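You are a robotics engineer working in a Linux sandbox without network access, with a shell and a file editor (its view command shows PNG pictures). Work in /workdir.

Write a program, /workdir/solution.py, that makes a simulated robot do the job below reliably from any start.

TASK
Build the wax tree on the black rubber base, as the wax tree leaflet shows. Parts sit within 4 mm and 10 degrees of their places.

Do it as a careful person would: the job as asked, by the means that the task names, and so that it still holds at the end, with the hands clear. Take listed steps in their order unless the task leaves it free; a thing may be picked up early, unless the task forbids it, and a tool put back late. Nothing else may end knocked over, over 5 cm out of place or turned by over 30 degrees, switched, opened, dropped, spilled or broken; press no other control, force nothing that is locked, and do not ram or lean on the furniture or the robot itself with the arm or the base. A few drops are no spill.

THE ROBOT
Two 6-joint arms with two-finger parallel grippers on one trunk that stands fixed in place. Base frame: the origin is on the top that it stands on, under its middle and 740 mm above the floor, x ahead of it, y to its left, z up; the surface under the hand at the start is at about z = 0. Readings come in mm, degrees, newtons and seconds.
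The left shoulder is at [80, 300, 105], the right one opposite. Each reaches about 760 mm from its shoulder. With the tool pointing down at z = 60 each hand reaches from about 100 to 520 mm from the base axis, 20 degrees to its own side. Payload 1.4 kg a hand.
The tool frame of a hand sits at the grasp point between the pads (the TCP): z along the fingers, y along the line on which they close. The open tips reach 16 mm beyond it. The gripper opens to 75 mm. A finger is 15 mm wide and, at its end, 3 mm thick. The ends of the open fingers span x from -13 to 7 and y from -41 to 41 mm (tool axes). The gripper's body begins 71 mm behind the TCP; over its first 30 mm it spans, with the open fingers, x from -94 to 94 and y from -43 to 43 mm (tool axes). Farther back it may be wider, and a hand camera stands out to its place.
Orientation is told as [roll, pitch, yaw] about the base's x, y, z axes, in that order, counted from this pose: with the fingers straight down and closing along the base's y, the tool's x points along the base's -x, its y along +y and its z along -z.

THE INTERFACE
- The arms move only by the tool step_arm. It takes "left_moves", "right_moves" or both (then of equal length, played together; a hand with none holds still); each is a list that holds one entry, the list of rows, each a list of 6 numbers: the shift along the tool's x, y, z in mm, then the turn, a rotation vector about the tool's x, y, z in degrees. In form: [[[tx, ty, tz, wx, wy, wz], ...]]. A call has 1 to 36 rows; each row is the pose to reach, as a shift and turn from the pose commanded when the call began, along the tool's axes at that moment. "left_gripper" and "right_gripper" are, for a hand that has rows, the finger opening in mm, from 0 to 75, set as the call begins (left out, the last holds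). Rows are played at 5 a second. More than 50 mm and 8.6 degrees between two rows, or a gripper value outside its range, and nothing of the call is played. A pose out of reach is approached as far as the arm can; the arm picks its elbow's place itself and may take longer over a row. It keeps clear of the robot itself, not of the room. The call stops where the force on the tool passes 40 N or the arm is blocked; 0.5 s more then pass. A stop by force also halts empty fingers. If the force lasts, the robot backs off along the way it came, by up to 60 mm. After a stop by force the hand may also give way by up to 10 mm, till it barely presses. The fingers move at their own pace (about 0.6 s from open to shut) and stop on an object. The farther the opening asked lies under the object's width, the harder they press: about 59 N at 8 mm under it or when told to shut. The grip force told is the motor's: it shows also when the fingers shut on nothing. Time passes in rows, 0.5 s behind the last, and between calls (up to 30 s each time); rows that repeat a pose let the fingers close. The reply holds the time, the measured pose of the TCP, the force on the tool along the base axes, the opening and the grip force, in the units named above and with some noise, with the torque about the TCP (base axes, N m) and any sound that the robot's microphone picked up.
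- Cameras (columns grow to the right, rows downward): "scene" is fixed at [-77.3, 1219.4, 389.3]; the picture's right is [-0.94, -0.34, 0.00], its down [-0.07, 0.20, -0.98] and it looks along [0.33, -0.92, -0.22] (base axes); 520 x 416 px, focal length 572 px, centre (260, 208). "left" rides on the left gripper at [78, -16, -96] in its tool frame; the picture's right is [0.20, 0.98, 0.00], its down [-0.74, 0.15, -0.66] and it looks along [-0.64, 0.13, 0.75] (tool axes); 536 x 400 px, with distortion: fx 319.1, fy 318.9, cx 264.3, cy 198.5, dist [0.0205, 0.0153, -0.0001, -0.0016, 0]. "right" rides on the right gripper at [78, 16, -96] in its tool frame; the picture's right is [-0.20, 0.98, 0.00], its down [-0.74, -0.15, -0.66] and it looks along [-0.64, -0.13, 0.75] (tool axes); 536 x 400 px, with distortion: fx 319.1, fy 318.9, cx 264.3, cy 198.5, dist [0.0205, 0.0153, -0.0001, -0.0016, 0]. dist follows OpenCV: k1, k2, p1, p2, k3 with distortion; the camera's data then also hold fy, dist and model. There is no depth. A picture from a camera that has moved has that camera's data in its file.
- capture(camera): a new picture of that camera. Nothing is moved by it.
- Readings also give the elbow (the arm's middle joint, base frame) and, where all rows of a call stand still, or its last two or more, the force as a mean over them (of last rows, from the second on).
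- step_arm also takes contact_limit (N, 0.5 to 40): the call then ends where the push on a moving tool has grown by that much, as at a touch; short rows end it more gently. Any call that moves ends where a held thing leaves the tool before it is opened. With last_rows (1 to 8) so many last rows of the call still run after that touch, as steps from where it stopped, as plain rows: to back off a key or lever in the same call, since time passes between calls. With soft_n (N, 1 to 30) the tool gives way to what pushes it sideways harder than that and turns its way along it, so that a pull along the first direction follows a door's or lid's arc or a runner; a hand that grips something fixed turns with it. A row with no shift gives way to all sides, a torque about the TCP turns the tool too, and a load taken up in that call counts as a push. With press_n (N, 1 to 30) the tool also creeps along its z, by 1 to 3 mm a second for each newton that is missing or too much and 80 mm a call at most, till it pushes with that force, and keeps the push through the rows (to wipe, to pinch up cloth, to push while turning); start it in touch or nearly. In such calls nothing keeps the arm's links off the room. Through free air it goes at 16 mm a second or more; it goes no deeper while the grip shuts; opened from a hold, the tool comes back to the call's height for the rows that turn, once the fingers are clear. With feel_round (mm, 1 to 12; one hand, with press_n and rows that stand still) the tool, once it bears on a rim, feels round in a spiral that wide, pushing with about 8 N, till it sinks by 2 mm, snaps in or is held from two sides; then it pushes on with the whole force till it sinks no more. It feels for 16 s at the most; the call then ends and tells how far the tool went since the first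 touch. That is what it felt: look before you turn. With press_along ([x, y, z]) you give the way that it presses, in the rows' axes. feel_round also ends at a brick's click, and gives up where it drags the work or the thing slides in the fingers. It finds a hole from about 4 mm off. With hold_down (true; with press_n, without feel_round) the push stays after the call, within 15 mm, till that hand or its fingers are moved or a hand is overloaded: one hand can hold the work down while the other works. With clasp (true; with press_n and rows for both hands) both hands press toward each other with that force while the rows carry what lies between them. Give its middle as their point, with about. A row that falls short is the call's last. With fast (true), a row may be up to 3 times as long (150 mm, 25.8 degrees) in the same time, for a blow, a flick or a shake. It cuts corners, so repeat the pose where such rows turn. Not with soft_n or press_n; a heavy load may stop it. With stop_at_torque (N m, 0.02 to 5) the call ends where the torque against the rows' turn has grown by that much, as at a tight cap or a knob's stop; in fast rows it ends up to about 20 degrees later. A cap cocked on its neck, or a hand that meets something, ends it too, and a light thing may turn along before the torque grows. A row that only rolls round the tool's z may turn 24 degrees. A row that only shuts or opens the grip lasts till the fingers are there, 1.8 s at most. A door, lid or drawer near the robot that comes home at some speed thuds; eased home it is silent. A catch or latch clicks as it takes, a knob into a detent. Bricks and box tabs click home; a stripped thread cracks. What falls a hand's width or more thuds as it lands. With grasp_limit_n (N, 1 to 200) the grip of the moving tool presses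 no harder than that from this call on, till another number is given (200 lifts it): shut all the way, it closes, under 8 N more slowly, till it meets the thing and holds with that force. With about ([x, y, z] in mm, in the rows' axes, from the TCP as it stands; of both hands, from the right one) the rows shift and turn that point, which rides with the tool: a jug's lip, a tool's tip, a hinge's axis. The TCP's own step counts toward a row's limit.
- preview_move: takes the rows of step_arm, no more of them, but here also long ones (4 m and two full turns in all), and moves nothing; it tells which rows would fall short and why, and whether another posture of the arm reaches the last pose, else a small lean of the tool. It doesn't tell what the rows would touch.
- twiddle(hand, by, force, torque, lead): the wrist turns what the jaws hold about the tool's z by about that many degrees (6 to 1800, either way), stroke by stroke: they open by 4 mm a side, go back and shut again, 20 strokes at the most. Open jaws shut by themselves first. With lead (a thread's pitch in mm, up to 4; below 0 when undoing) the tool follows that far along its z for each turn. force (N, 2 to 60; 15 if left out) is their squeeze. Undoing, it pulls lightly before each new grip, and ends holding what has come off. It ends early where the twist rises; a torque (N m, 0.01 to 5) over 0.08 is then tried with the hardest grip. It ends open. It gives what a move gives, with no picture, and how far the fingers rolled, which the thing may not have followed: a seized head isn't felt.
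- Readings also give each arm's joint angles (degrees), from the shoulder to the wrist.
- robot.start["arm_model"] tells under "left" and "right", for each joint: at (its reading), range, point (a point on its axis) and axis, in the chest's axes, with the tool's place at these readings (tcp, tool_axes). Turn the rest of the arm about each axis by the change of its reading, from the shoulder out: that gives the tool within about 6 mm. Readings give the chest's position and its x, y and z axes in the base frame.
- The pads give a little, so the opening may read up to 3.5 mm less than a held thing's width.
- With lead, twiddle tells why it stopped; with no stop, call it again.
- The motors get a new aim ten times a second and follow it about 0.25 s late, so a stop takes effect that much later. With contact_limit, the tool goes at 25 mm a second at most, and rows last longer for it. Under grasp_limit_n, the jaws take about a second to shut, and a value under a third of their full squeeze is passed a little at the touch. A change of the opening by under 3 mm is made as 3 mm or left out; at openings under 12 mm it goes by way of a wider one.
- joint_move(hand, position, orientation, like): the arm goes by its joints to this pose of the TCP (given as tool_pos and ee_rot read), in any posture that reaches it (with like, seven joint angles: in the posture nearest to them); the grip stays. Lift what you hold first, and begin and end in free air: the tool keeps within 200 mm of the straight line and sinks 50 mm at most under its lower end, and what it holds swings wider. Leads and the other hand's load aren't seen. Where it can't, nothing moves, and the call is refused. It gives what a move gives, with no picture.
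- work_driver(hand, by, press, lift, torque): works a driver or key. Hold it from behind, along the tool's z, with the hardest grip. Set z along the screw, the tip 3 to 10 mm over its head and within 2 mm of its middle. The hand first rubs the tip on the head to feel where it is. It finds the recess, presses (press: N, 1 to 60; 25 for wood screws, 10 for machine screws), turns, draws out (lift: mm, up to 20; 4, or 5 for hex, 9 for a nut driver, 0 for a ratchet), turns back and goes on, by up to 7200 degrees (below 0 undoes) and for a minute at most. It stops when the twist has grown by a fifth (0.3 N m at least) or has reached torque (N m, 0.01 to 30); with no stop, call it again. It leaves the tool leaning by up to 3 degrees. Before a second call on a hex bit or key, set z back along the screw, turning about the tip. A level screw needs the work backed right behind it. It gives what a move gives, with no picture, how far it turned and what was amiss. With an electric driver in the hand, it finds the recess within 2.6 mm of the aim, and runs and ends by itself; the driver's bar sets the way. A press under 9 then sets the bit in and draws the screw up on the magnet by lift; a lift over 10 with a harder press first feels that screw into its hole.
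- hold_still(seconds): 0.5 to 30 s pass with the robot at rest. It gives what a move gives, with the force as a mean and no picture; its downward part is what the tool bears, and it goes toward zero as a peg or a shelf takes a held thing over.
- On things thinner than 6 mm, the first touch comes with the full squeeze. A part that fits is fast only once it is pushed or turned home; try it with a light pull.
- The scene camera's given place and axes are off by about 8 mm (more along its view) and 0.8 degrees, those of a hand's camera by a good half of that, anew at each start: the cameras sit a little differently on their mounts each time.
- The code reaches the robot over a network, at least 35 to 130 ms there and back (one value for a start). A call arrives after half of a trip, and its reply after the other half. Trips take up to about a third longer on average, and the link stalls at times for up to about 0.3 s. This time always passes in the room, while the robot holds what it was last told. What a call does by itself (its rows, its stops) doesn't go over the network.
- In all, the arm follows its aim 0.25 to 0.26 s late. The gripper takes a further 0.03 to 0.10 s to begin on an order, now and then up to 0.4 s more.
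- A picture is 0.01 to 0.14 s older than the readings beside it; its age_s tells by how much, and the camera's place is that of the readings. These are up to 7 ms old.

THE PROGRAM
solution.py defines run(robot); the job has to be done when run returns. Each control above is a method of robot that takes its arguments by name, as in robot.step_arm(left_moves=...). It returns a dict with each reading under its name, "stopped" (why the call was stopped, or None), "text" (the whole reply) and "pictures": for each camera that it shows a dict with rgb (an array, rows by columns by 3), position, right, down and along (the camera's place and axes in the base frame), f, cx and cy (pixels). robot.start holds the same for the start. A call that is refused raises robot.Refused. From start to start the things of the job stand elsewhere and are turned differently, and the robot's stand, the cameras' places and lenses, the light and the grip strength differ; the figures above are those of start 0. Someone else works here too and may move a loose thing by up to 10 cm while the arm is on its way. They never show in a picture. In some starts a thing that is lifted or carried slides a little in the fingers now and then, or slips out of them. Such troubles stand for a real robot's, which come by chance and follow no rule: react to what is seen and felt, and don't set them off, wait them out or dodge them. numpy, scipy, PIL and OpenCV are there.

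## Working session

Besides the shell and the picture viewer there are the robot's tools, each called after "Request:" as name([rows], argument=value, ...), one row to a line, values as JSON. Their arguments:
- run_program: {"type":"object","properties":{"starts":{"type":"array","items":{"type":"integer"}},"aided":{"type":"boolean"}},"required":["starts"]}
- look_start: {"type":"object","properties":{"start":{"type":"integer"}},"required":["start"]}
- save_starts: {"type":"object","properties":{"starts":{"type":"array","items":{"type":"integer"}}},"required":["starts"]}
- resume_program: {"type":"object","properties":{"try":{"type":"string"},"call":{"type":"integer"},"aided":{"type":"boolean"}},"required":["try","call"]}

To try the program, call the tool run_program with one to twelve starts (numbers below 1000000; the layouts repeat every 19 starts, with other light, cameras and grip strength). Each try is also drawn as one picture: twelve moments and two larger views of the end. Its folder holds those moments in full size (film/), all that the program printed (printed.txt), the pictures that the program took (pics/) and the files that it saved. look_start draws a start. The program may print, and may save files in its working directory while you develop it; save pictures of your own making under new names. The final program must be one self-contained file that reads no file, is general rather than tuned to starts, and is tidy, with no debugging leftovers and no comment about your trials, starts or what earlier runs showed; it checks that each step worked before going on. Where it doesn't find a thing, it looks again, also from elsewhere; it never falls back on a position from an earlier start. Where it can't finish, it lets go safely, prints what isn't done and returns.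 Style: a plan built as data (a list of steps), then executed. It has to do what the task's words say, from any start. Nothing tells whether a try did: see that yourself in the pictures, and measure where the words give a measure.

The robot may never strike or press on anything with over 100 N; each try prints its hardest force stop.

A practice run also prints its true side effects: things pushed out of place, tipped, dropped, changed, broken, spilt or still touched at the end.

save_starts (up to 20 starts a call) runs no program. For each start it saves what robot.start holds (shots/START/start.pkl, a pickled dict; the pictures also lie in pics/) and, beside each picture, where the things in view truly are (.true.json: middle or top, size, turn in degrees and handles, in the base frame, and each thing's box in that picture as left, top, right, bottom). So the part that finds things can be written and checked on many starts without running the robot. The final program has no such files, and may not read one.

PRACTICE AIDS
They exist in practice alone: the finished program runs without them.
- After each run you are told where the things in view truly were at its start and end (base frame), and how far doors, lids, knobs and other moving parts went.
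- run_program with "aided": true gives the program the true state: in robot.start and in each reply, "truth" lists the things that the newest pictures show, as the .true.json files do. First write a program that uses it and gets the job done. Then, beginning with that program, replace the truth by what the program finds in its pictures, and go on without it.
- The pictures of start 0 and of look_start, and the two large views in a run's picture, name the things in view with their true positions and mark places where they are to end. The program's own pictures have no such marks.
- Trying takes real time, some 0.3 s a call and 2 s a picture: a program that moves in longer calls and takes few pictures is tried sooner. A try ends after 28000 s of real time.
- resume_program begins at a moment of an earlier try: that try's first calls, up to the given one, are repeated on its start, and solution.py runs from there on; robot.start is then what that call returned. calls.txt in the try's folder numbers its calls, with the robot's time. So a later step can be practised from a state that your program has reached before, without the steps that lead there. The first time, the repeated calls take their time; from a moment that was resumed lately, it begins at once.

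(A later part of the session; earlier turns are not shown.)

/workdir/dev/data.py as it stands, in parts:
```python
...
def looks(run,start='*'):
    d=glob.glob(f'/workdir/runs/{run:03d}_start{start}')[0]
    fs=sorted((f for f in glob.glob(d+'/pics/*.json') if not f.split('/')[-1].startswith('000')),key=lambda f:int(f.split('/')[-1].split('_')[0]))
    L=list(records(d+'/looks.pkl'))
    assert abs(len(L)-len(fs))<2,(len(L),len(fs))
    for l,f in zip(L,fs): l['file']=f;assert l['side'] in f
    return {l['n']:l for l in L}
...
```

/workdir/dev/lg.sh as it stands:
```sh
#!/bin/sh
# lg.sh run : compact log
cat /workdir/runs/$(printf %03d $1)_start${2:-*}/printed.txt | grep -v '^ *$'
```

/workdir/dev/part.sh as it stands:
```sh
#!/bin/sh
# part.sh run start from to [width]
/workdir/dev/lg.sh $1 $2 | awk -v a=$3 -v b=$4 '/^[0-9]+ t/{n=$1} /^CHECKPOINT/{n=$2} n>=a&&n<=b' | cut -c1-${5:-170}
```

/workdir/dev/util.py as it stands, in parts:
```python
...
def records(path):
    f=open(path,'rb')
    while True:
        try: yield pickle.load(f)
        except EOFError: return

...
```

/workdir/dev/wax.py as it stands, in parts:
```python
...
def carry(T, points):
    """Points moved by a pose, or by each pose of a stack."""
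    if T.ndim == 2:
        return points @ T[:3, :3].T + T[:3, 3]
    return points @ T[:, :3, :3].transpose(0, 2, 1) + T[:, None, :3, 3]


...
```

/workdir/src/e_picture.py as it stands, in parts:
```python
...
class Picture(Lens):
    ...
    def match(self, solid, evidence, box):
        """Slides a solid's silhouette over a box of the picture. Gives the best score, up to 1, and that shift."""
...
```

View /workdir/v/a.png

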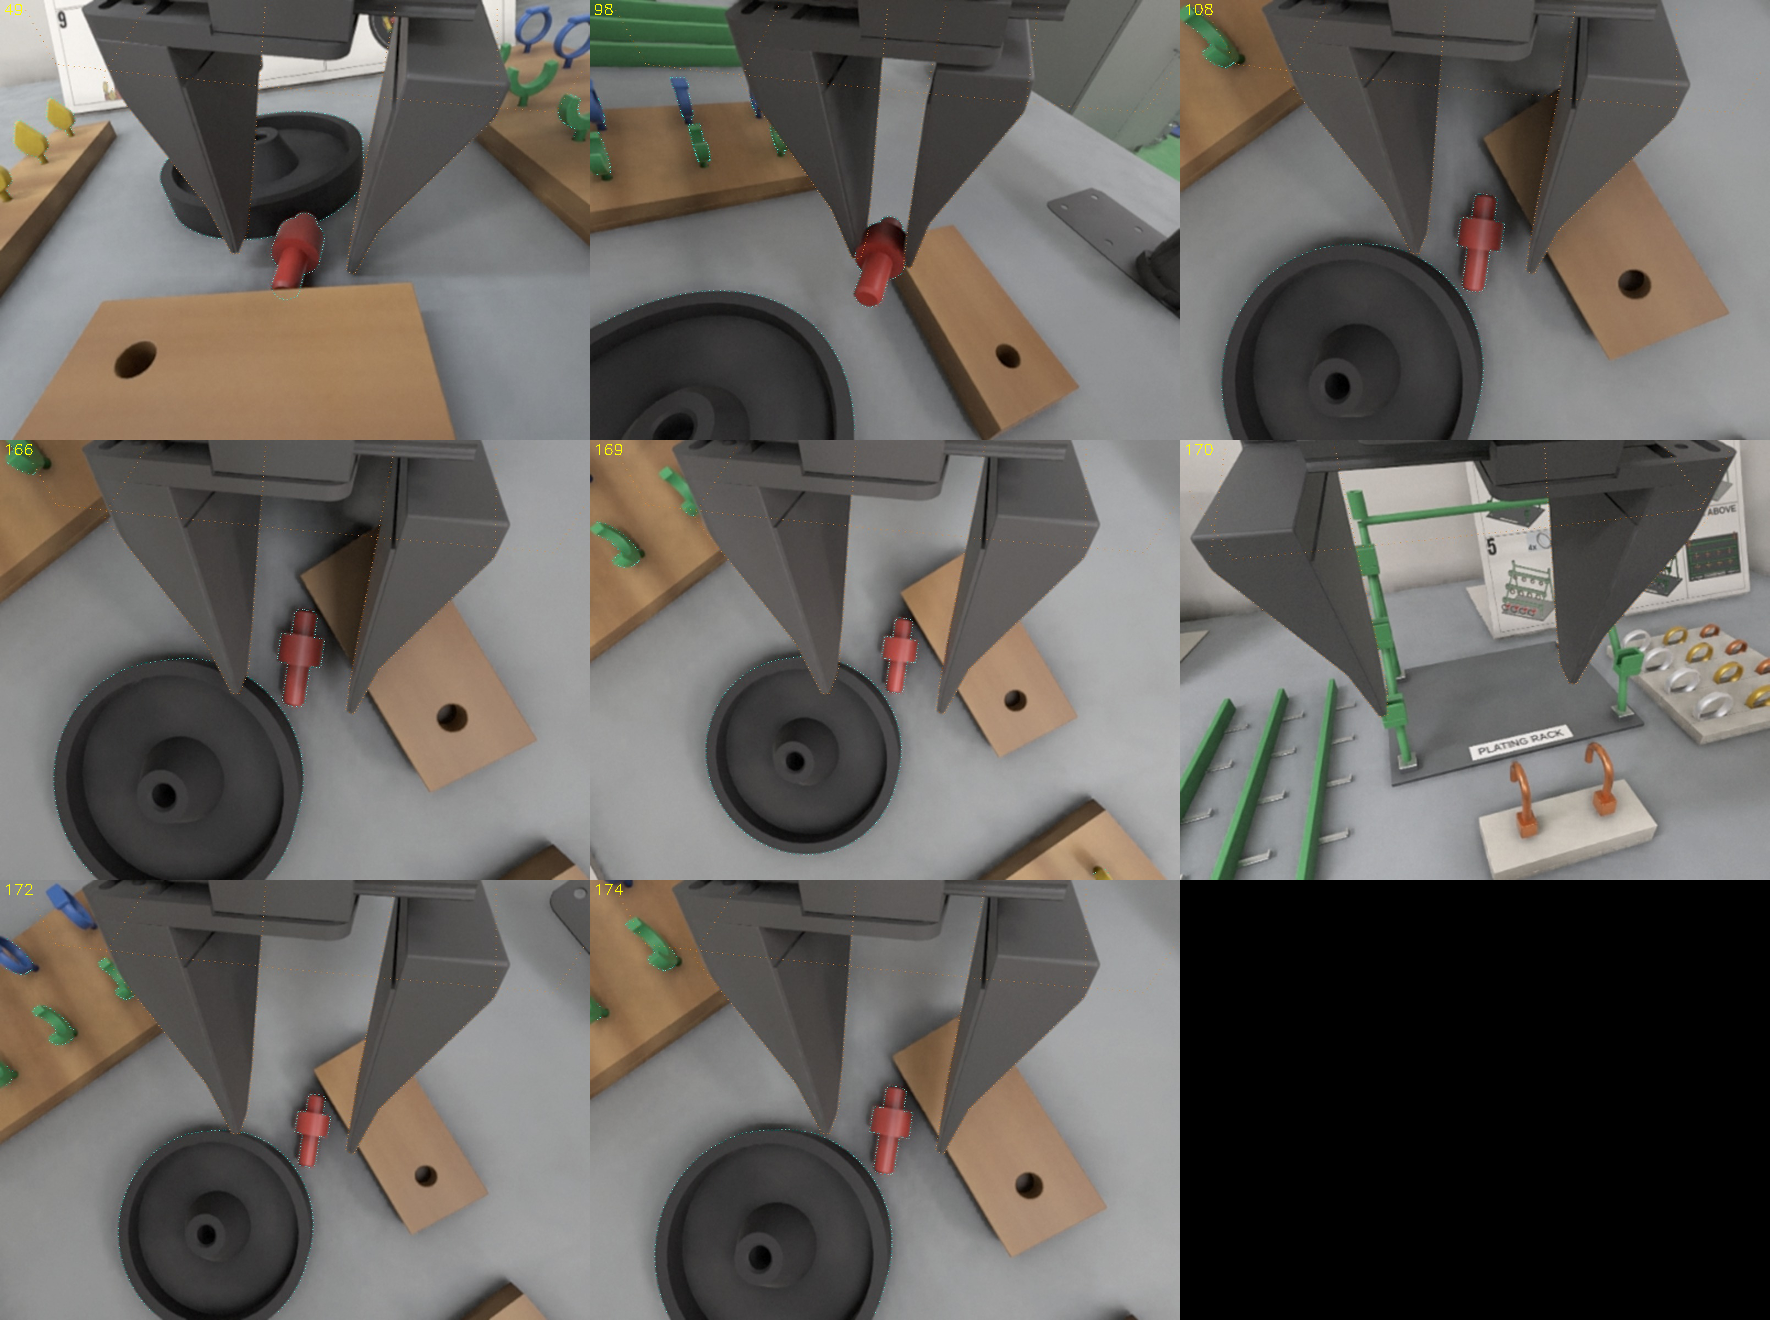

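```bash
cd /workdir/dev && cat > sv.py <<'E'
import sys,glob,re,numpy as np
S=[]
for r in sys.argv[1:]:
  for f in glob.glob(f'/workdir/runs/{int(r):03d}_*/printed.txt'):
    cur=[]
    for l in open(f):
        if l.startswith('      error'): cur.append(np.linalg.norm([float(x) for x in l.split('[')[1].split(']')[0].split()]))
        elif re.match(r'\s+(glide|grip|SINK)|Trying',l):
            if cur: S.append(cur)
            cur=[]
print(len(S),np.bincount([len(s) for s in S]))
for k in range(12):
    e=np.array([s[k] for s in S if len(s)>k]);print(k,len(e),np.sort(e)[-8:].round(1))
E
python3 sv.py 19 20; sh part.sh 20 13 655 690 200 | grep -v nudge; sh part.sh 20 13 825 845 200| grep -v nudge;  sh part.sh 20 14 1085 1104 200
```

```text
429 [  0 310  39  32  13  14  10   1   1   2   0   3   0   0   0   0   0   0
   1   0   1   0   0   0   0   0   0   0   0   0   2]
0 429 [18.  18.1 18.5 18.6 19.6 22.6 23.2 24.9]
1 119 [ 8.2  8.9  9.9 11.1 14.7 15.3 16.4 90.3]
2 80 [ 7.9  8.5  8.9  9.1 11.3 13.  13.8 16. ]
3 48 [ 4.4  4.6  6.   7.5  8.2  9.1 12.  16.7]
4 35 [ 4.4  5.5  5.6  6.9  7.7  8.4 11.5 16.9]
5 21 [ 3.4  3.6  3.9  4.3  6.9 10.1 10.5 17.4]
6 11 [ 2.6  3.   3.3  3.9  7.7 10.6 15.  17.8]
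7 10 [ 2.2  2.2  3.4  3.6  5.5  9.  10.3 18.3]
8 9 [ 2.2  2.2  3.1  5.6  6.5  8.1  8.4 18.3]
9 7 [ 2.2  2.2  2.5  4.3  6.5  7.9 18.4]
10 7 [ 2.2  2.2  2.4  2.6  2.6  8.  18.8]
11 4 [ 2.2  2.9  7.9 19. ]
655 t819.5 look r wh0.98/108/0 wh0.80/46/2 cr0.96/51/2 ri0.98/66/5 cr0.97/36/2 cr1.00/46/2 ri0.86/36/2 ri1.00/42/2 cr*0.82/20/2 cr0.86/35/2 ri0.71/30/1 ri0.95/25/2 dr0.94/18/1 dr1.00/20/1
      in seat [-0.61  0.06 12.41  0.49 -1.63 -0.15] sd [0.14 0.08 0.12] on [ 345.55   87.1    83.59    0.03    0.22 -111.15]
      error [-1.1   1.25 -0.25 -0.79 -1.7   0.08]
      SINK 7.6 [-0.06  1.37 -0.01 -0.    0.03  0.  ] F [-0.1  0.2 -0.9]
657 t822.0 look l wh0.98/211/0 wh0.97/87/1 cr1.00/107/3 cr1.00/69/1 cr*0.96/27/2 ri0.98/96/2 ri0.96/55/5 ri0.98/61/1 cr1.00/64/1 cr0.86/36/1 ri0.94/36/2 dr1.00/35/2
      in seat [-0.47  0.13  4.19  0.68 -2.84 -0.39] sd [0.36 0.13 0.18] on [ 345.54   87.12   83.51    0.04    0.31 -111.15]
658 t822.0 look r wh0.99/108/0 wh0.80/47/1 cr0.96/49/3 ri0.99/67/5 cr0.97/36/2 cr1.00/45/3 ri0.92/38/2 ri1.00/40/2 cr0.79/34/1 ri0.77/28/1 ri0.95/25/2 dr1.00/18/1 dr1.00/20/1
      in seat [-0.46  0.14  4.19  0.68 -2.88 -0.39] sd [0.35 0.13 0.18] on [ 345.56   87.15   83.53    0.03    0.24 -111.16]
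VARIANT C
      SINK 2.7 [-0.02  0.41  0.    0.03  0.01 -0.02] F [-0.2  0.9  0. ]
660 t824.0 look l wh0.97/213/0 wh0.99/97/0 cr0.99/109/3 ba1.00/41/3 cr1.00/73/2 cr*0.95/23/2 ri0.99/96/2 ri0.95/59/6 ri0.97/69/1 cr1.00/68/2 cr0.82/28/1 ri0.89/36/4 dr0.91/35/1
      in seat [-0.33  0.15  1.49  0.69 -3.29 -0.56] sd [0.35 0.12 0.18] on [ 345.39   87.1    83.54    0.06    0.29 -111.17]
661 t824.0 look r wh0.98/108/1 wh0.80/45/1 cr0.94/49/3 ri1.00/67/4 cr0.97/36/2 cr1.00/45/2 ri0.92/38/2 ri1.00/44/1 cr0.77/34/2 ri0.76/27/2 ri0.91/26/2 dr1.00/18/1 dr1.00/20/1
      in seat [-0.32  0.16  1.49  0.7  -3.31 -0.57] sd [0.34 0.12 0.17] on [ 345.55   87.13   83.54    0.05    0.25 -111.16]
      grip (17.7,) 17.7 0.0
663 t826.2 look l wh0.97/199/1 wh0.99/93/0 cr0.96/107/2 ba1.00/43/1 cr1.00/73/1 ri0.98/97/3 cr0.83/65/2 ri0.95/59/5 ri0.99/68/1 cr1.00/68/2 ri0.92/36/4 dr0.91/35/2
      in seat [-0.12 -0.06 -0.5  -0.67 -3.02 -3.28] sd [0.46 0.17 0.25] on [ 345.5    87.15   83.63    0.01    0.22 -111.19]
664 t826.2 look r wh0.98/109/1 wh0.80/47/1 cr0.98/47/2 ri1.00/66/5 cr0.97/38/2 cr1.00/45/3 ri0.97/38/2 ri1.00/41/1 cr0.86/35/1 ri0.72/27/2 ri0.95/25/2 dr0.94/18/1 dr1.00/20/1
      in seat [-0.17 -0.08 -0.53 -0.66 -3.   -3.3 ] sd [0.43 0.17 0.24] on [ 345.57   87.15   83.53    0.03    0.23 -111.2 ]
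      glide left [-32.   6.  90.  59.  -2.  12.] err [ 0.05 -0.02  0.36 -0.25 -0.05  0.06] [362. 112. 166.] F [-0.6  1.6 -0.4]
666 t829.4 look l wh0.95/132/1 cr1.00/70/1 cr0.98/57/0 cr0.98/53/13 cr0.98/61/1 cr0.95/39/2 ri0.83/23/4 ri0.97/31/5 ri0.97/35/1 st0.93/28/1
      in seat [ 0.33 -0.11 -0.38  0.   -0.95 -3.19] sd [0.37 0.15 0.26] on [ 345.69   86.78   83.6     0.02    0.21 -111.25]
667 t829.4 look r wh0.95/110/1 wh0.79/48/3 cr0.98/50/1 ri1.00/63/4 cr0.97/36/2 cr1.00/48/1 ri0.95/37/3 ri1.00/41/2 cr0.74/32/2 cr0.78/27/2 ri0.69/36/1 ri0.93/31/3 dr1.00/18/1 dr1.00/20/1
      in seat [ 0.52 -0.08 -0.2   0.02 -0.88 -3.16] sd [0.25 0.14 0.13] on [ 345.56   86.9    83.65    0.07    0.24 -111.21]
CHECKPOINT 667
TREE wh(29.5 l0 y-6) wh(45.9 l0 y1) cr(3.0 l0 y3) cr(3.0 l0 y-0) ri(3.0 l0 y0) bu(8.2 l0 y4) cr(3.2 l1 y-3) ri(3.3 l8 y-4) ri(3.2 l7 y-4) cr(3.1 l6 y0) cr(3.2 l8 y1) ri(3.2 l7 y5) ri(3.1 l6 y-5)
CHECKPOINT 667
TREE wh(29.5 l0 y-6) wh(45.9 l0 y1) cr(3.0 l0 y3) cr(3.0 l0 y-0) ri(3.0 l0 y0) bu(8.2 l0 y4) cr(3.2 l1 y-3) ri(3.3 l8 y-4) ri(3.2 l7 y-4) cr(3.1 l6 y0) cr(3.2 l8 y1) ri(3.2 l7 y5) ri(3.1 l6 y-5)
PICK 667 right wheel(139.6,201.2,0.1 y61 l0.2 e5 m0) width 19 tilt 30
      glide left [ 30. -28. 110.  84.   0.   0.] err [-0.51  0.03 -0.13  0.08  0.26 -0.4 ] [187. 368. 188.] F [0.2 0.8 0.6]
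      glide right [ 28. -10.  93.  55.  24. -27.] err [-0.09 -0.04  0.34 -0.24  0.02 -0.19] [330. -98. 251.] F [-0.2 -0.6 -1.5]
      glide right [79. 35. 65. 50.  7. -9.] err [-0.13  0.15 -0.46 -0.24  0.05  0.05] [140. 199. 106.] F [ 0.6 -0.7  0.2]
671 t843.4 look r 
      glide right [79. 35. 73. 43.  7. -9.] err [-0.03  0.28 -0.09  0.13  0.12  0.15] [139. 196.  71.] F [ 0.6 -0.4  0.2]
673 t845.4 look r whMISS
Trying again to set the third wheel on the second: the wheel is not where it should be.
674 t845.4 look l 
675 t845.4 look r whMISS 0.99/115/0 NEW ['wheel(170.2,261.4,0.0 y54 l0.0 e1 m0)']
      glide right [ 40. -20.  83.  62.   0.   0.] err [ 0.45  0.37 -0.39  0.7  -0.22  0.11] [ 280. -115.  342.] F [ 0.6  0.2 -0.3]
      glide right [ 20. -28. 110.  84.   0.   0.] err [-0.02 -0.17  0.29 -0.01 -0.72 -0.31] [ 196. -256.  188.] F [-0.2 -0.5 -0.4]
      glide right [  0. -28. 110.  84.   0.   0.] err [ 0.12 -0.06  0.2  -0.09 -0.2   0.21] [ 203. -303.  188.] F [0.  0.5 0.3]
      glide left [-22.  -8. 112.  80.   3.  39.] err [-0.03  0.26 -0.46  0.15 -0.12 -0.11] [241. 261. 128.] F [-0.3 -0.5 -0.2]
680 t863.2 look l wh0.92/49/2 ba1.00/67/2 dr1.00/24/2 dr1.00/25/1 dr1.00/25/1 ri1.00/46/1 whMISS wh0.96/73/1 LOST ['wheel(139.6,201.2,0.1 y61 l0.2 e5 m2)']
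CHECKPOINT 680
TREE wh(29.5 l0 y-6) wh(45.9 l0 y1) cr(3.0 l0 y3) cr(3.0 l0 y-0) ri(3.0 l0 y0) bu(8.2 l0 y4) cr(3.2 l1 y-3) ri(3.3 l8 y-4) ri(3.2 l7 y-4) cr(3.1 l6 y0) cr(3.2 l8 y1) ri(3.2 l7 y5) ri(3.1 l6 y-5)
PICK 680 right wheel(170.7,260.4,0.0 y54 l0.1 e2 m0) width 19 tilt 30
      glide left [ 60. -28. 110.  84.   0.   0.] err [-0.42 -0.17  0.18  0.08  0.01 -0.17] [136. 423. 187.] F [-0.4  0.3 -0.1]
      glide right [ 20. -28. 110.  84.  -0.   0.] err [-0.4  -0.14  0.09  0.06  0.31 -0.2 ] [ 195. -253.  188.] F [-0.1 -0.4  0. ]
      glide right [39. 19. 53. 85. -1.  3.] err [ 0.16 -0.11  0.26 -0.09 -0.14  0.39] [345. -64. 248.] F [-0.1 -0.5  0.1]
      glide right [79. 55. 30. 62. -1.  6.] err [ 0.07  0.06 -0.73 -0.33 -0.09 -0.01] [169. 258. 105.] F [0.6 2.1 0.8]
685 t881.5 look r wh1.00/58/1
      glide right [79. 55. 36. 58. -1.  6.] err [ 0.02  0.31  0.83 -0.13 -0.08  0.  ] [168. 254.  66.] F [1.4 3.5 1.4]
687 t883.2 look r wh0.99/238/0
      glide right [79. 53. 47. 49. -1.  6.] err [ 0.04  1.29 -0.23  0.13 -0.04 -0.05] [169. 254.  33.] F [1.1 4.4 0.4]
689 t885.1 look r wh0.95/299/1
      error [ 1.    0.04  5.51  0.16 -0.   -0.04]
825 t1043.5 look l wh0.98/156/0 dr1.00/41/1 dr1.00/36/10 cr1.00/18/1 cr0.88/25/3 cr1.00/16/1 ri1.00/18/2
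      in seat [-0.04  0.13 -0.49  2.03 -5.56 -0.53] sd [0.32 0.13 0.21] on [345.61  87.13 129.38   0.07   0.13  33.43]
826 t1043.5 look r wh0.99/81/1 wh0.91/43/2 dr0.97/32/2 cr1.00/32/2 cr0.90/29/2 dr0.97/29/12 cr1.00/21/1 cr0.94/16/1
      in seat [ 0.17  0.19 -0.48  1.89 -5.81 -0.35] sd [0.25 0.12 0.14] on [345.69  86.76 129.43   0.22   0.35  33.11]
CHECKPOINT 826
TREE wh(29.3 l1 y-7) dr(2.9 l6 y-0) wh(45.9 l0 y0) dr(3.2 l4 y-0) cr(3.2 l6 y3) cr(3.0 l0 y-0) ri(3.1 l6 y1) bu(8.4 l1 y4) cr(3.1 l1 y-3) ri(3.3 l8 y-4) ri(3.2 l7 y-4) cr(3.1 l7 y0) cr(3.2 l8 y1) ri(3
PICK 826 left drop(300.6,197.5,4.9 y93 l0.4 e9 m0) width 6 tilt 30
      glide right [  0. -43. 110.  84.   0.   0.] err [-0.1  -0.19  0.26 -0.19 -0.7  -0.42] [ 177. -306.  217.] F [ 0.1 -0.4 -0.3]
      glide right [  0. -28. 110.  84.   0.   0.] err [ 0.2  -0.08  0.31 -0.1  -0.    0.4 ] [ 203. -302.  187.] F [-0.2  0.1 -0.5]
      glide left [-37.  -7.  75.  77. -16.  38.] err [ 0.02 -0.28  0.04 -0.17  0.21 -0.1 ] [283. 107. 300.] F [-0.7  0.  -1. ]
      glide left [-13.  -8. 117.  61. -27.  74.] err [ 0.27 -0.14  0.1  -0.33  0.15  0.02] [302. 204. 103.] F [-0.9  0.2 -0.8]
831 t1056.0 look l wh0.94/36/2 wh0.95/42/3 wh0.98/51/1 dr1.00/36/3 dr0.95/37/3 dr1.00/37/1 cr0.86/36/5 ri0.99/79/1 ri0.96/52/5
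      glide left [-13.  -6. 124.  54. -27.  74.] err [ 0.07 -0.19  0.34 -0.16  0.22 -0.13] [299. 204.  68.] F [-1.5  0.6 -0.1]
833 t1058.2 look l ba1.00/72/1 dr0.92/48/4 dr1.00/46/3 wh1.00/41/2 wh0.93/44/1 dr1.00/44/2 ri1.00/71/2 cr0.95/20/3 ri0.89/62/3 cr1.00/36/1
      glide left [-14.  -4. 129.  47. -27.  74.] err [ 0.08  0.38 -0.13 -0.09  0.26 -0.18] [301. 203.  39.] F [-0.1  0.6 -0.2]
835 t1060.3 look l dr0.73/55/19 0.83/52/544 0.83/52/28 dr0.83/52/10 ba1.00/53/2 wh0.94/48/1 dr0.94/49/3 ri0.97/61/4 ri0.92/61/2
      error [-0.52 -1.45 -1.09 -0.2  -0.28 -0.09]
837 t1061.7 look l 0.87/54/126 dr0.87/54/13 dr0.92/52/8 ba1.00/58/1 wh0.96/45/2 dr0.94/50/3 ri0.98/61/4 ri0.97/62/1
      error [ 2.32  1.19  1.44 -0.5  -1.68  2.84]
839 t1063.8 look l drMISS dr0.81/54/2 ba0.96/49/1 wh0.95/42/1 dr0.94/48/4 ri0.95/63/3 ri1.00/49/2
Trying again to set the drops into the third wheel: the drop is not where it should be.
      glide left [-14.  -8. 123.  54. -26.  71.] err [-0.07  0.06  0.28 -0.42 -0.01  0.02] [300. 202.  78.] F [ 0.3 -0.3 -0.3]
841 t1066.4 look l ba1.00/72/0 wh1.00/45/1 wh0.98/42/1 dr0.88/40/14 dr0.95/43/3 cr1.00/28/3 ri0.97/79/3 ri0.96/51/1 ri0.95/19/2 0.98/44/93 dr0.98/44/9
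842 t1066.4 look r 
CHECKPOINT 842
TREE wh(29.3 l1 y-7) dr(2.9 l6 y-0) wh(45.9 l0 y1) dr(3.2 l4 y-0) cr(3.2 l6 y3) cr(3.0 l0 y-0) ri(3.1 l6 y1) bu(8.4 l1 y4) cr(3.1 l1 y-3) ri(3.3 l8 y-4) ri(3.2 l7 y-4) cr(3.1 l7 y0) cr(3.2 l8 y1) ri(3
PICK 842 left drop(300.7,197.1,4.6 y93 l0.6 e11 m0) width 17 tilt 30
      glide left [-22. -15. 117.  52.  -4.  18.] err [-0.12 -0.06  0.09 -0.19 -0.03  0.2 ] [309. 199. 132.] F [ 0.3  0.1 -0.5]
      glide left [-30. -18. 127.  45.  17. -27.] err [ 0.02 -0.11 -0.22  0.06 -0.18  0.14] [295. 195. 103.] F [-0.2 -0.1  1. ]
845 t1073.9 look l wh0.95/58/5 wh0.88/65/2 wh0.94/93/6 cr0.87/52/3 dr0.98/43/3 ri1.00/80/2 ri0.97/37/2 cr0.94/35/3 ri0.97/29/5
      glide left [-30. -17. 133.  37.  17. -27.] err [ 0.07 -0.02  0.03  0.18  0.11 -0.05] [295. 198.  68.] F [0.7 0.2 0.8]
1085 t1225.3 look r wh0.95/92/1 dr1.00/27/2 dr0.85/26/8 dr0.97/30/0 dr0.82/17/1 cr0.95/19/0
      in seat [-0.26 -0.07 -0.96  1.03 -4.59  0.07] sd [0.46 0.14 0.45] on [392.4   77.24 129.4    0.27  -0.12  17.88]
      glide left [-27.  26.  52.  83.  -9.  22.] err [-0.08  0.17 -0.5   0.23  0.01  0.  ] [417.  95. 215.] F [0.9 0.5 1.3]
1087 t1228.2 look l wh0.99/126/1 dr1.00/22/1 dr1.00/31/7 dr0.86/43/10 dr1.00/45/3 dr0.92/36/10 cr1.00/17/1 cr1.00/21/1
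      in seat [-0.19 -0.31 -0.81  0.65 -3.86  1.49] sd [0.4  0.13 0.39] on [392.17  76.92 129.44   0.44  -0.19  17.67]
1088 t1228.2 look r wh0.98/97/1 dr1.00/27/2 dr0.85/27/8 dr0.93/30/0 dr1.00/26/3 dr0.94/17/0 cr0.95/19/0
      in seat [ 0.24 -0.25 -0.45  0.65 -3.94  1.43] sd [0.26 0.12 0.15] on [392.38  77.16 129.46   0.37  -0.16  17.82]
CHECKPOINT 1088
TREE bu(8.2 l1 y-1) dr(3.0 l0 y1) dr(3.2 l1 y-4) wh(45.9 l1 y-2) wh(29.4 l1 y-5) wh(45.8 l1 y0) dr(3.2 l7 y3) cr(3.0 l0 y1) ri(3.1 l1 y3) dr(3.2 l6 y3) cr(3.1 l0 y-0) cr(3.0 l0 y1) ri(3.2 l7 y-1) cr(2
CHECKPOINT 1088
TREE bu(8.2 l1 y-1) dr(3.0 l0 y1) dr(3.2 l1 y-4) wh(45.9 l1 y-2) wh(29.4 l1 y-5) wh(45.8 l1 y0) dr(3.2 l7 y3) cr(3.0 l0 y1) ri(3.1 l1 y3) dr(3.2 l6 y3) cr(3.1 l0 y-0) cr(3.0 l0 y1) ri(3.2 l7 y-1) cr(2
PICK 1088 left star(185.4,-229.9,0.1 y38 l0.1 e5 m0) width 7 tilt 35
      glide right [ 24. -28. 110.  84.   0.   0.] err [ 0.1  -0.09 -0.    0.01 -0.21  0.6 ] [ 185. -244.  187.] F [ 0.3  0.3 -0.2]
      glide right [-60. -43. 110.  84.   0.   0.] err [-0.32 -0.29 -0.26 -0.04 -0.72 -0.29] [ 108. -402.  218.] F [-1.3 -0.9  0. ]
      glide right [-60. -28. 110.  84.   0.   0.] err [ 0.02 -0.06 -0.04 -0.02  0.01 -0.52] [ 124. -424.  187.] F [-1.  -0.5  1.6]
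      glide left [-27.  18.  43.  81.  -9.  22.] err [ 0.03 -0.11 -0.61 -0.73 -0.11 -0.03] [416.  95. 321.] F [ 1.2 -0.7  1.6]
      glide left [-69.  51.  38.  71. -32.  65.] err [-0.09  0.17 -0.57 -0.59 -0.05 -0.04] [ 189. -230.  103.] F [ 1.1 -0.5  0.5]
1094 t1247.7 look l st1.00/42/1
      glide left [-69.  57.  35.  73. -32.  65.] err [-0.18  0.09  0.05 -0.12  0.03  0.05] [ 189. -227.   67.] F [0.7 0.8 0.1]
1096 t1249.6 look l st0.97/112/1
      glide left [-69.  59.  38.  70. -32.  65.] err [-0.21  0.29  0.89 -0.19  0.06  0.03] [ 188. -224.   31.] F [-1.5  2.6 -1.5]
1098 t1251.3 look l st0.95/134/1
      error [ 4.32 -4.2   3.23  0.71  0.28  0.1 ]
      nudge [ 0.    0.   -1.09 -0.29  0.8   0.  ] got [-0.08 -0.11  0.12 -0.58  1.01 -0.09]
1100 t1253.0 look l st0.93/129/1
      error [-11.    29.29  84.37   7.12   3.09   0.06]
Trying again to set the star on top: the left arm does not reach that far.
      glide left [-69.  59.  28.  78. -31.  65.] err [-0.08 -0.2   1.04 -0.36 -0.03  0.09] [ 189. -224.   74.] F [-0.6  2.7 -1.1]
1102 t1255.3 look l st0.97/112/1
1103 t1255.3 look r 
CHECKPOINT 1103
TREE bu(8.2 l1 y-1) dr(3.0 l0 y1) dr(3.2 l1 y-4) wh(45.9 l1 y-2) wh(29.4 l1 y-5) wh(45.8 l1 y0) dr(3.2 l7 y3) cr(3.0 l0 y1) ri(3.1 l1 y3) dr(3.2 l6 y3) cr(3.1 l0 y-0) cr(3.0 l0 y1) ri(3.2 l7 y-1) cr(2
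PICK 1103 left star(185.4,-229.9,0.1 y38 l0.0 e7 m0) width 7 tilt 40
      glide right [-60. -28. 110.  84.   0.   0.] err [-0.18 -0.07 -0.04 -0.01 -0.   -0.03] [ 124. -424.  187.] F [ 0.2 -1.   0.5]
      glide left [-68.  52.  37.  71. -37.  66.] err [-0.08 -0.27  0.37 -0.1   0.28  0.25] [ 189. -226.  101.] F [ 1.6 -3.   1. ]
```

```bash
cd /workdir/dev && OMP_NUM_THREADS=1 python3 data.py 20:13 833:drop 835:drop 837:drop 839:drop 841:drop; python3 - <<'E'
from data import *
L=looks(20,13)
for n in 831,833,835,837,839,841:
    print(n,[(t['centre'],t['yaw'],t['tilt']) for t in L[n]['truth'] if 'drop' in t['name'] and t['centre'][2]<40])
E
```

```text
831 [([258.0, 197.0, 24.0], -87.0, 0)]
833 [([258.0, 197.0, 24.0], -87.0, 0)]
835 [([258.0, 197.0, 24.0], -87.0, 0)]
837 [([258.0, 197.0, 24.0], -87.0, 0)]
839 [([258.0, 197.0, 24.0], -87.0, 0)]
841 [([258.0, 197.0, 24.0], -87.0, 0)]
```

View /workdir/v/a.png

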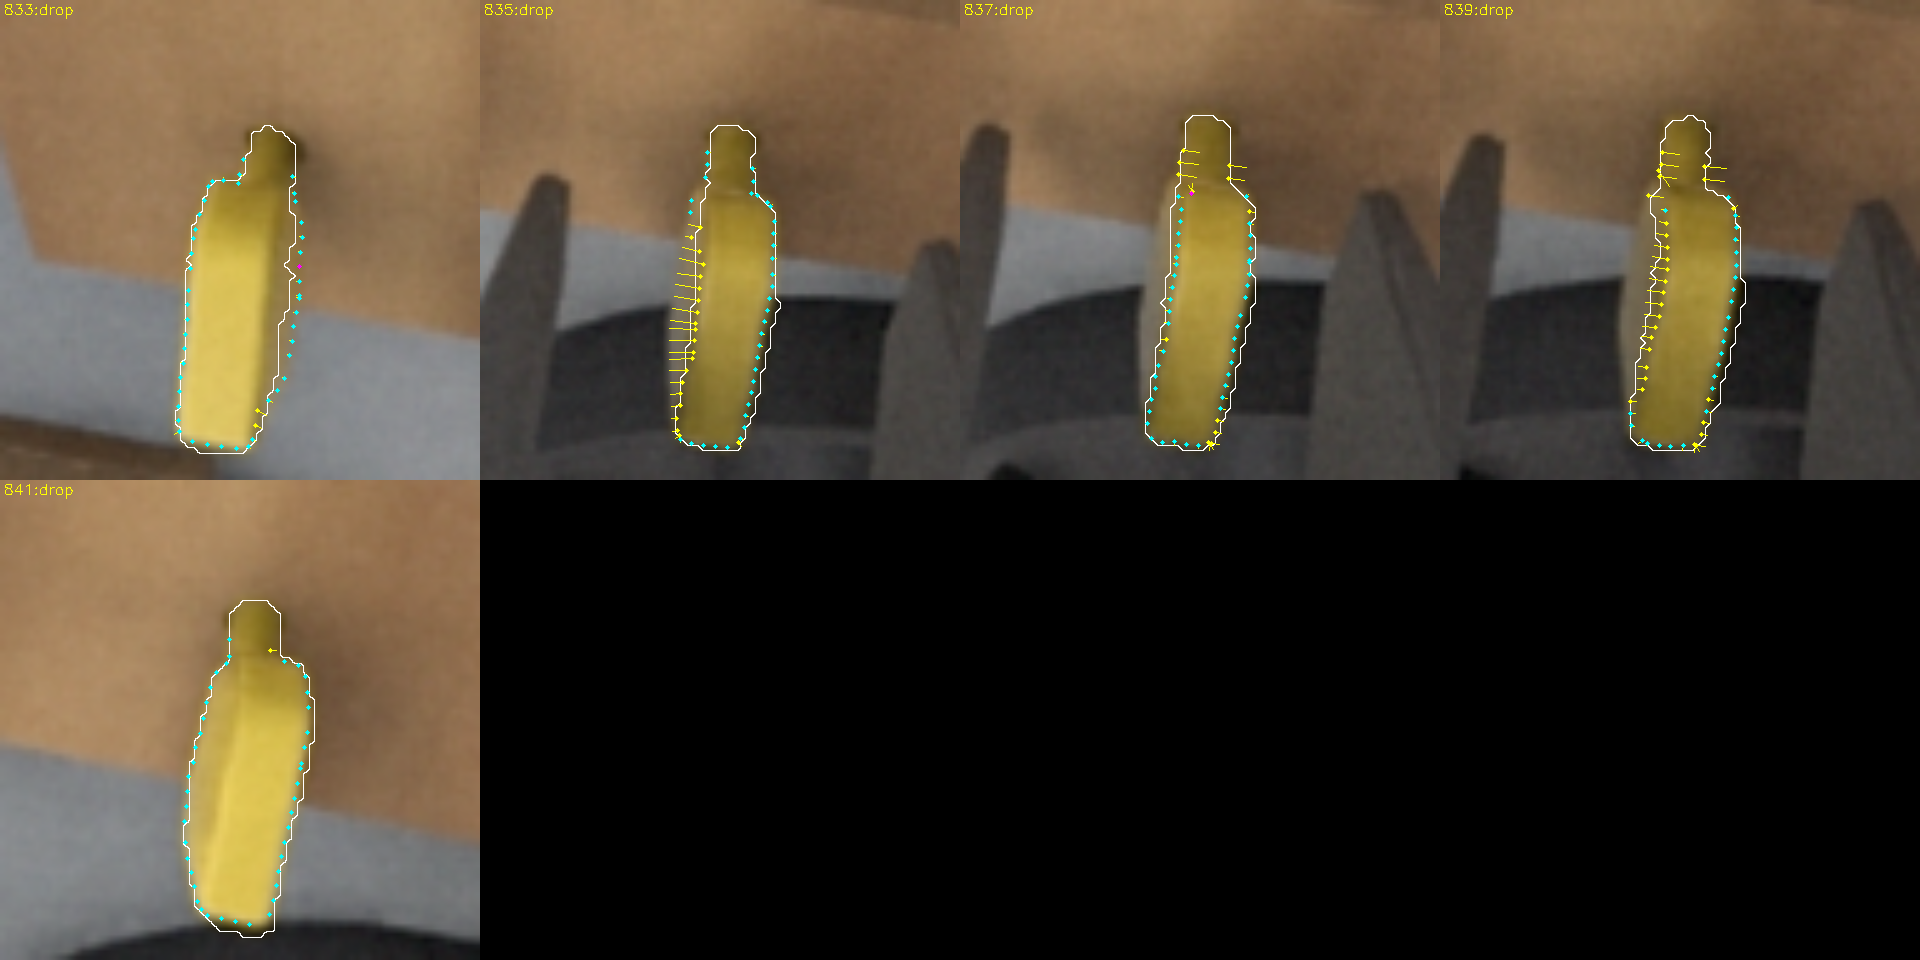

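```bash
cd /workdir/dev && cat > vis.py <<'E'
from data import *
from collections import Counter
C=Counter()
for d in sorted(glob.glob('/workdir/runs/019_*')+glob.glob('/workdir/runs/020_*')):
    L={l['n']:l for l in records(d+'/looks.pkl')};k=None
    for line in open(d+'/printed.txt'):
        if line.startswith('PICK'): k=0;name=line.split()[3].split('(')[0];side=line.split()[2]
        elif line.startswith(('      grip','Trying')): k=None
        elif k is not None and re.match(r'\d+ t',line):
            l=L[int(line.split()[0])];T=l['tools'][side=='right'][0];up=inv(l['cam'])[:3,2]
            p=carry(T,PINCH)-up*(25+[65,32,3][min(k,2)])
            c=[t for t in l['things'] if t[0]==name]
            if c:
                t=min(c,key=lambda t:norm(t[1][:3,3]-p));C[min(k,2),t[2],name]+=1
                if k>0 and not t[2]: print(d[-12:],l['n'],k,name,t[2])
            k+=1
for k in sorted(C,key=str): print(k,C[k])
E
OMP_NUM_THREADS=1 python3 vis.py
```

```text
s/019_start0 588 1 drop False
s/019_start0 589 2 drop False
s/019_start0 592 1 drop False
s/019_start0 593 2 drop False
s/019_start0 596 1 drop False
s/019_start0 597 2 drop False
s/019_start0 600 1 drop False
s/019_start0 601 2 drop False
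s/019_start0 604 1 drop False
s/019_start0 605 2 drop False
s/019_start0 608 1 drop False
s/019_start0 609 2 drop False
s/019_start0 612 1 drop False
s/019_start0 613 2 drop False
s/019_start0 616 1 drop False
s/019_start0 617 2 drop False
s/019_start0 620 1 drop False
s/019_start0 621 2 drop False
s/019_start0 624 1 drop False
s/019_start0 625 2 drop False
s/019_start0 628 1 drop False
s/019_start0 629 2 drop False
s/019_start0 632 1 drop False
s/019_start0 633 2 drop False
s/019_start0 636 1 drop False
s/019_start0 637 2 drop False
s/019_start0 640 1 drop False
s/019_start0 641 2 drop False
s/019_start0 644 1 drop False
s/019_start0 645 2 drop False
s/019_start0 648 1 drop False
s/019_start0 649 2 drop False
s/019_start0 652 1 drop False
s/019_start0 653 2 drop False
s/019_start5 1385 2 crescent False
s/019_start5 1386 3 crescent False
s/019_start5 1388 4 crescent False
s/019_start5 1390 5 crescent False
s/019_start5 1396 8 crescent False
s/019_start5 1401 10 crescent False
s/019_start5 1405 12 crescent False
s/019_start5 1407 13 crescent False
s/019_start5 1409 14 crescent False
s/019_start5 1413 16 crescent False
s/019_start5 1415 17 crescent False
s/019_start5 1417 18 crescent False
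s/019_start5 1419 19 crescent False
s/019_start5 1421 20 crescent False
s/019_start5 1424 21 crescent False
s/019_start5 1428 23 crescent False
s/019_start5 1430 24 crescent False
s/019_start5 1436 27 crescent False
s/019_start5 1442 29 crescent False
s/019_start5 1446 30 crescent False
s/019_start5 1452 31 crescent False
s/019_start5 1457 32 crescent False
s/019_start5 1459 33 crescent False
s/019_start5 1462 34 crescent False
s/019_start5 1464 35 crescent False
s/019_start5 1466 36 crescent False
s/019_start5 1468 37 crescent False
s/019_start5 1472 39 crescent False
s/019_start5 1476 40 crescent False
s/019_start5 1479 41 crescent False
s/019_start5 1481 42 crescent False
s/019_start5 1483 43 crescent False
s/019_start5 1485 44 crescent False
s/019_start5 1487 45 crescent False
s/019_start5 1502 48 crescent False
s/019_start5 1504 49 crescent False
s/019_start5 2451 1 crescent False
s/019_start5 2452 2 crescent False
s/019_start5 2453 3 crescent False
s/019_start5 2455 4 crescent False
s/019_start5 2457 5 crescent False
s/019_start5 2459 6 crescent False
s/019_start5 2462 7 crescent False
s/019_start5 2464 8 crescent False
s/019_start5 2466 9 crescent False
s/019_start5 2468 10 crescent False
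s/019_start5 2470 11 crescent False
s/019_start5 2472 12 crescent False
s/019_start5 2474 13 crescent False
s/019_start5 2476 14 crescent False
s/019_start5 2478 15 crescent False
s/019_start5 2482 16 crescent False
s/019_start5 2486 17 crescent False
s/019_start5 2487 18 crescent False
s/019_start5 2488 19 crescent False
s/019_start5 2499 23 crescent False
s/019_start5 2501 24 crescent False
s/019_start5 2503 25 crescent False
s/019_start5 2505 26 crescent False
s/019_start5 2507 27 crescent False
s/019_start5 2511 29 crescent False
s/019_start5 2514 30 crescent False
s/019_start5 2516 31 crescent False
s/019_start5 2518 32 crescent False
s/019_start5 2520 33 crescent False
s/019_start5 2522 34 crescent False
s/019_start5 2524 35 crescent False
s/019_start5 2527 36 crescent False
s/019_start5 2529 37 crescent False
s/019_start5 2533 38 crescent False
s/019_start5 2536 39 crescent False
s/019_start5 2537 40 crescent False
s/019_start5 2538 41 crescent False
s/019_start5 2549 45 crescent False
s/019_start5 2551 46 crescent False
s/019_start5 2553 47 crescent False
s/019_start5 2555 48 crescent False
s/019_start5 2557 49 crescent False
s/019_start5 2559 50 crescent False
s/019_start5 2561 51 crescent False
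s/019_start5 2563 52 crescent False
s/019_start5 2568 53 crescent False
s/019_start5 2574 55 crescent False
s/019_start5 2579 57 crescent False
s/019_start5 2581 58 crescent False
s/019_start5 2583 59 crescent False
s/019_start5 2585 60 crescent False
s/019_start5 2587 61 crescent False
s/019_start5 2589 62 crescent False
s/019_start5 2593 63 crescent False
s/019_start5 2597 64 crescent False
s/019_start5 2601 65 crescent False
s/019_start5 2603 66 crescent False
s/019_start5 2605 67 crescent False
s/019_start5 2608 68 crescent False
s/019_start5 2610 69 crescent False
s/019_start5 2612 70 crescent False
s/019_start5 2614 71 crescent False
s/019_start5 2616 72 crescent False
s/019_start5 2618 73 crescent False
s/019_start5 2620 74 crescent False
s/019_start5 2622 75 crescent False
s/019_start5 2624 76 crescent False
s/019_start5 2626 77 crescent False
s/019_start5 2628 78 crescent False
s/019_start5 2630 79 crescent False
s/019_start5 2634 80 crescent False
s/019_start5 2638 81 crescent False
s/019_start5 2642 82 crescent False
s/019_start5 2644 83 crescent False
s/019_start5 2646 84 crescent False
s/019_start5 2648 85 crescent False
s/019_start5 2650 86 crescent False
s/019_start5 2651 87 crescent False
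s/019_start5 2652 88 crescent False
s/019_start5 2654 89 crescent False
s/019_start5 2661 92 crescent False
s/019_start5 2666 94 crescent False
s/019_start5 2668 95 crescent False
s/019_start5 2670 96 crescent False
s/019_start5 2672 97 crescent False
s/019_start5 2674 98 crescent False
s/019_start5 2676 99 crescent False
s/019_start5 2678 100 crescent False
s/019_start5 2680 101 crescent False
s/019_start5 2684 103 crescent False
s/019_start5 2686 104 crescent False
s/019_start5 2688 105 crescent False
s/019_start5 2690 106 crescent False
s/019_start5 2691 107 crescent False
s/019_start5 2693 108 crescent False
s/019_start5 2695 109 crescent False
s/019_start5 2697 110 crescent False
s/019_start5 2699 111 crescent False
s/019_start5 2705 113 crescent False
s/019_start5 2712 115 crescent False
s/019_start5 2714 116 crescent False
s/019_start5 2716 117 crescent False
s/019_start5 2720 118 crescent False
s/019_start5 2723 119 crescent False
s/019_start5 2725 120 crescent False
s/019_start5 2727 121 crescent False
s/019_start5 2729 122 crescent False
s/019_start5 2736 125 crescent False
s/019_start5 2738 126 crescent False
s/019_start5 2740 127 crescent False
s/019_start5 2742 128 crescent False
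s/019_start5 2744 129 crescent False
s/019_start5 2746 130 crescent False
s/019_start5 2748 131 crescent False
s/019_start5 2750 132 crescent False
s/019_start5 2752 133 crescent False
s/019_start5 2754 134 crescent False
s/019_start5 2756 135 crescent False
s/019_start5 2760 136 crescent False
s/019_start5 2764 137 crescent False
s/019_start5 2768 138 crescent False
s/019_start5 2772 140 crescent False
s/019_start5 2774 141 crescent False
s/019_start5 2776 142 crescent False
s/019_start5 2778 143 crescent False
s/019_start5 2780 144 crescent False
s/019_start5 2782 145 crescent False
s/019_start5 2784 146 crescent False
s/019_start5 2791 149 crescent False
s/019_start5 2796 150 crescent False
s/019_start5 2800 151 crescent False
s/019_start5 2802 152 crescent False
s/019_start5 2803 153 crescent False
s/019_start5 2804 154 crescent False
s/019_start5 2806 155 crescent False
s/019_start5 2808 156 crescent False
s/019_start5 2810 157 crescent False
s/019_start5 2812 158 crescent False
s/019_start5 2814 159 crescent False
s/019_start5 2816 160 crescent False
s/019_start5 2818 161 crescent False
s/019_start5 2820 162 crescent False
s/019_start5 2822 163 crescent False
s/019_start5 2824 164 crescent False
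s/019_start5 2826 165 crescent False
s/019_start5 2828 166 crescent False
s/019_start5 2830 167 crescent False
s/019_start5 2832 168 crescent False
s/019_start5 2834 169 crescent False
s/019_start5 2836 170 crescent False
s/019_start5 2838 171 crescent False
s/019_start5 2840 172 crescent False
s/019_start5 2842 173 crescent False
s/019_start5 2845 174 crescent False
s/019_start5 2847 175 crescent False
s/019_start5 2849 176 crescent False
s/019_start5 2851 177 crescent False
s/019_start5 2855 178 crescent False
s/019_start5 2860 179 crescent False
s/019_start5 2864 180 crescent False
s/019_start5 2866 181 crescent False
s/019_start5 2868 182 crescent False
s/019_start5 2870 183 crescent False
s/019_start5 2872 184 crescent False
s/019_start5 2874 185 crescent False
s/019_start5 2876 186 crescent False
s/019_start5 2878 187 crescent False
s/019_start5 2880 188 crescent False
s/019_start5 2882 189 crescent False
s/019_start5 2884 190 crescent False
s/019_start5 2886 191 crescent False
s/019_start5 2888 192 crescent False
s/019_start5 2893 193 crescent False
s/019_start5 2896 194 crescent False
s/019_start5 2898 195 crescent False
s/019_start5 2900 196 crescent False
s/019_start5 2902 197 crescent False
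s/019_start5 2907 199 crescent False
s/019_start8 594 2 drop False
s/019_start8 844 2 drop False
/020_start13 673 1 wheel False
/020_start13 839 4 drop False
/020_start14 866 4 drop None
(0, False, 'drop') 18
(0, None, 'wheel') 1
(0, True, 'button') 16
(0, True, 'crescent') 46
(0, True, 'drop') 45
(0, True, 'ring') 58
(0, True, 'star') 22
(0, True, 'wheel') 32
(1, False, 'crescent') 1
(1, False, 'drop') 17
(1, False, 'wheel') 1
(1, True, 'button') 16
(1, True, 'crescent') 45
(1, True, 'drop') 45
(1, True, 'ring') 58
(1, True, 'star') 22
(1, True, 'wheel') 32
(2, False, 'crescent') 213
(2, False, 'drop') 20
(2, None, 'drop') 1
(2, True, 'button') 69
(2, True, 'crescent') 101
(2, True, 'drop') 97
(2, True, 'ring') 94
(2, True, 'star') 27
(2, True, 'wheel') 61
```

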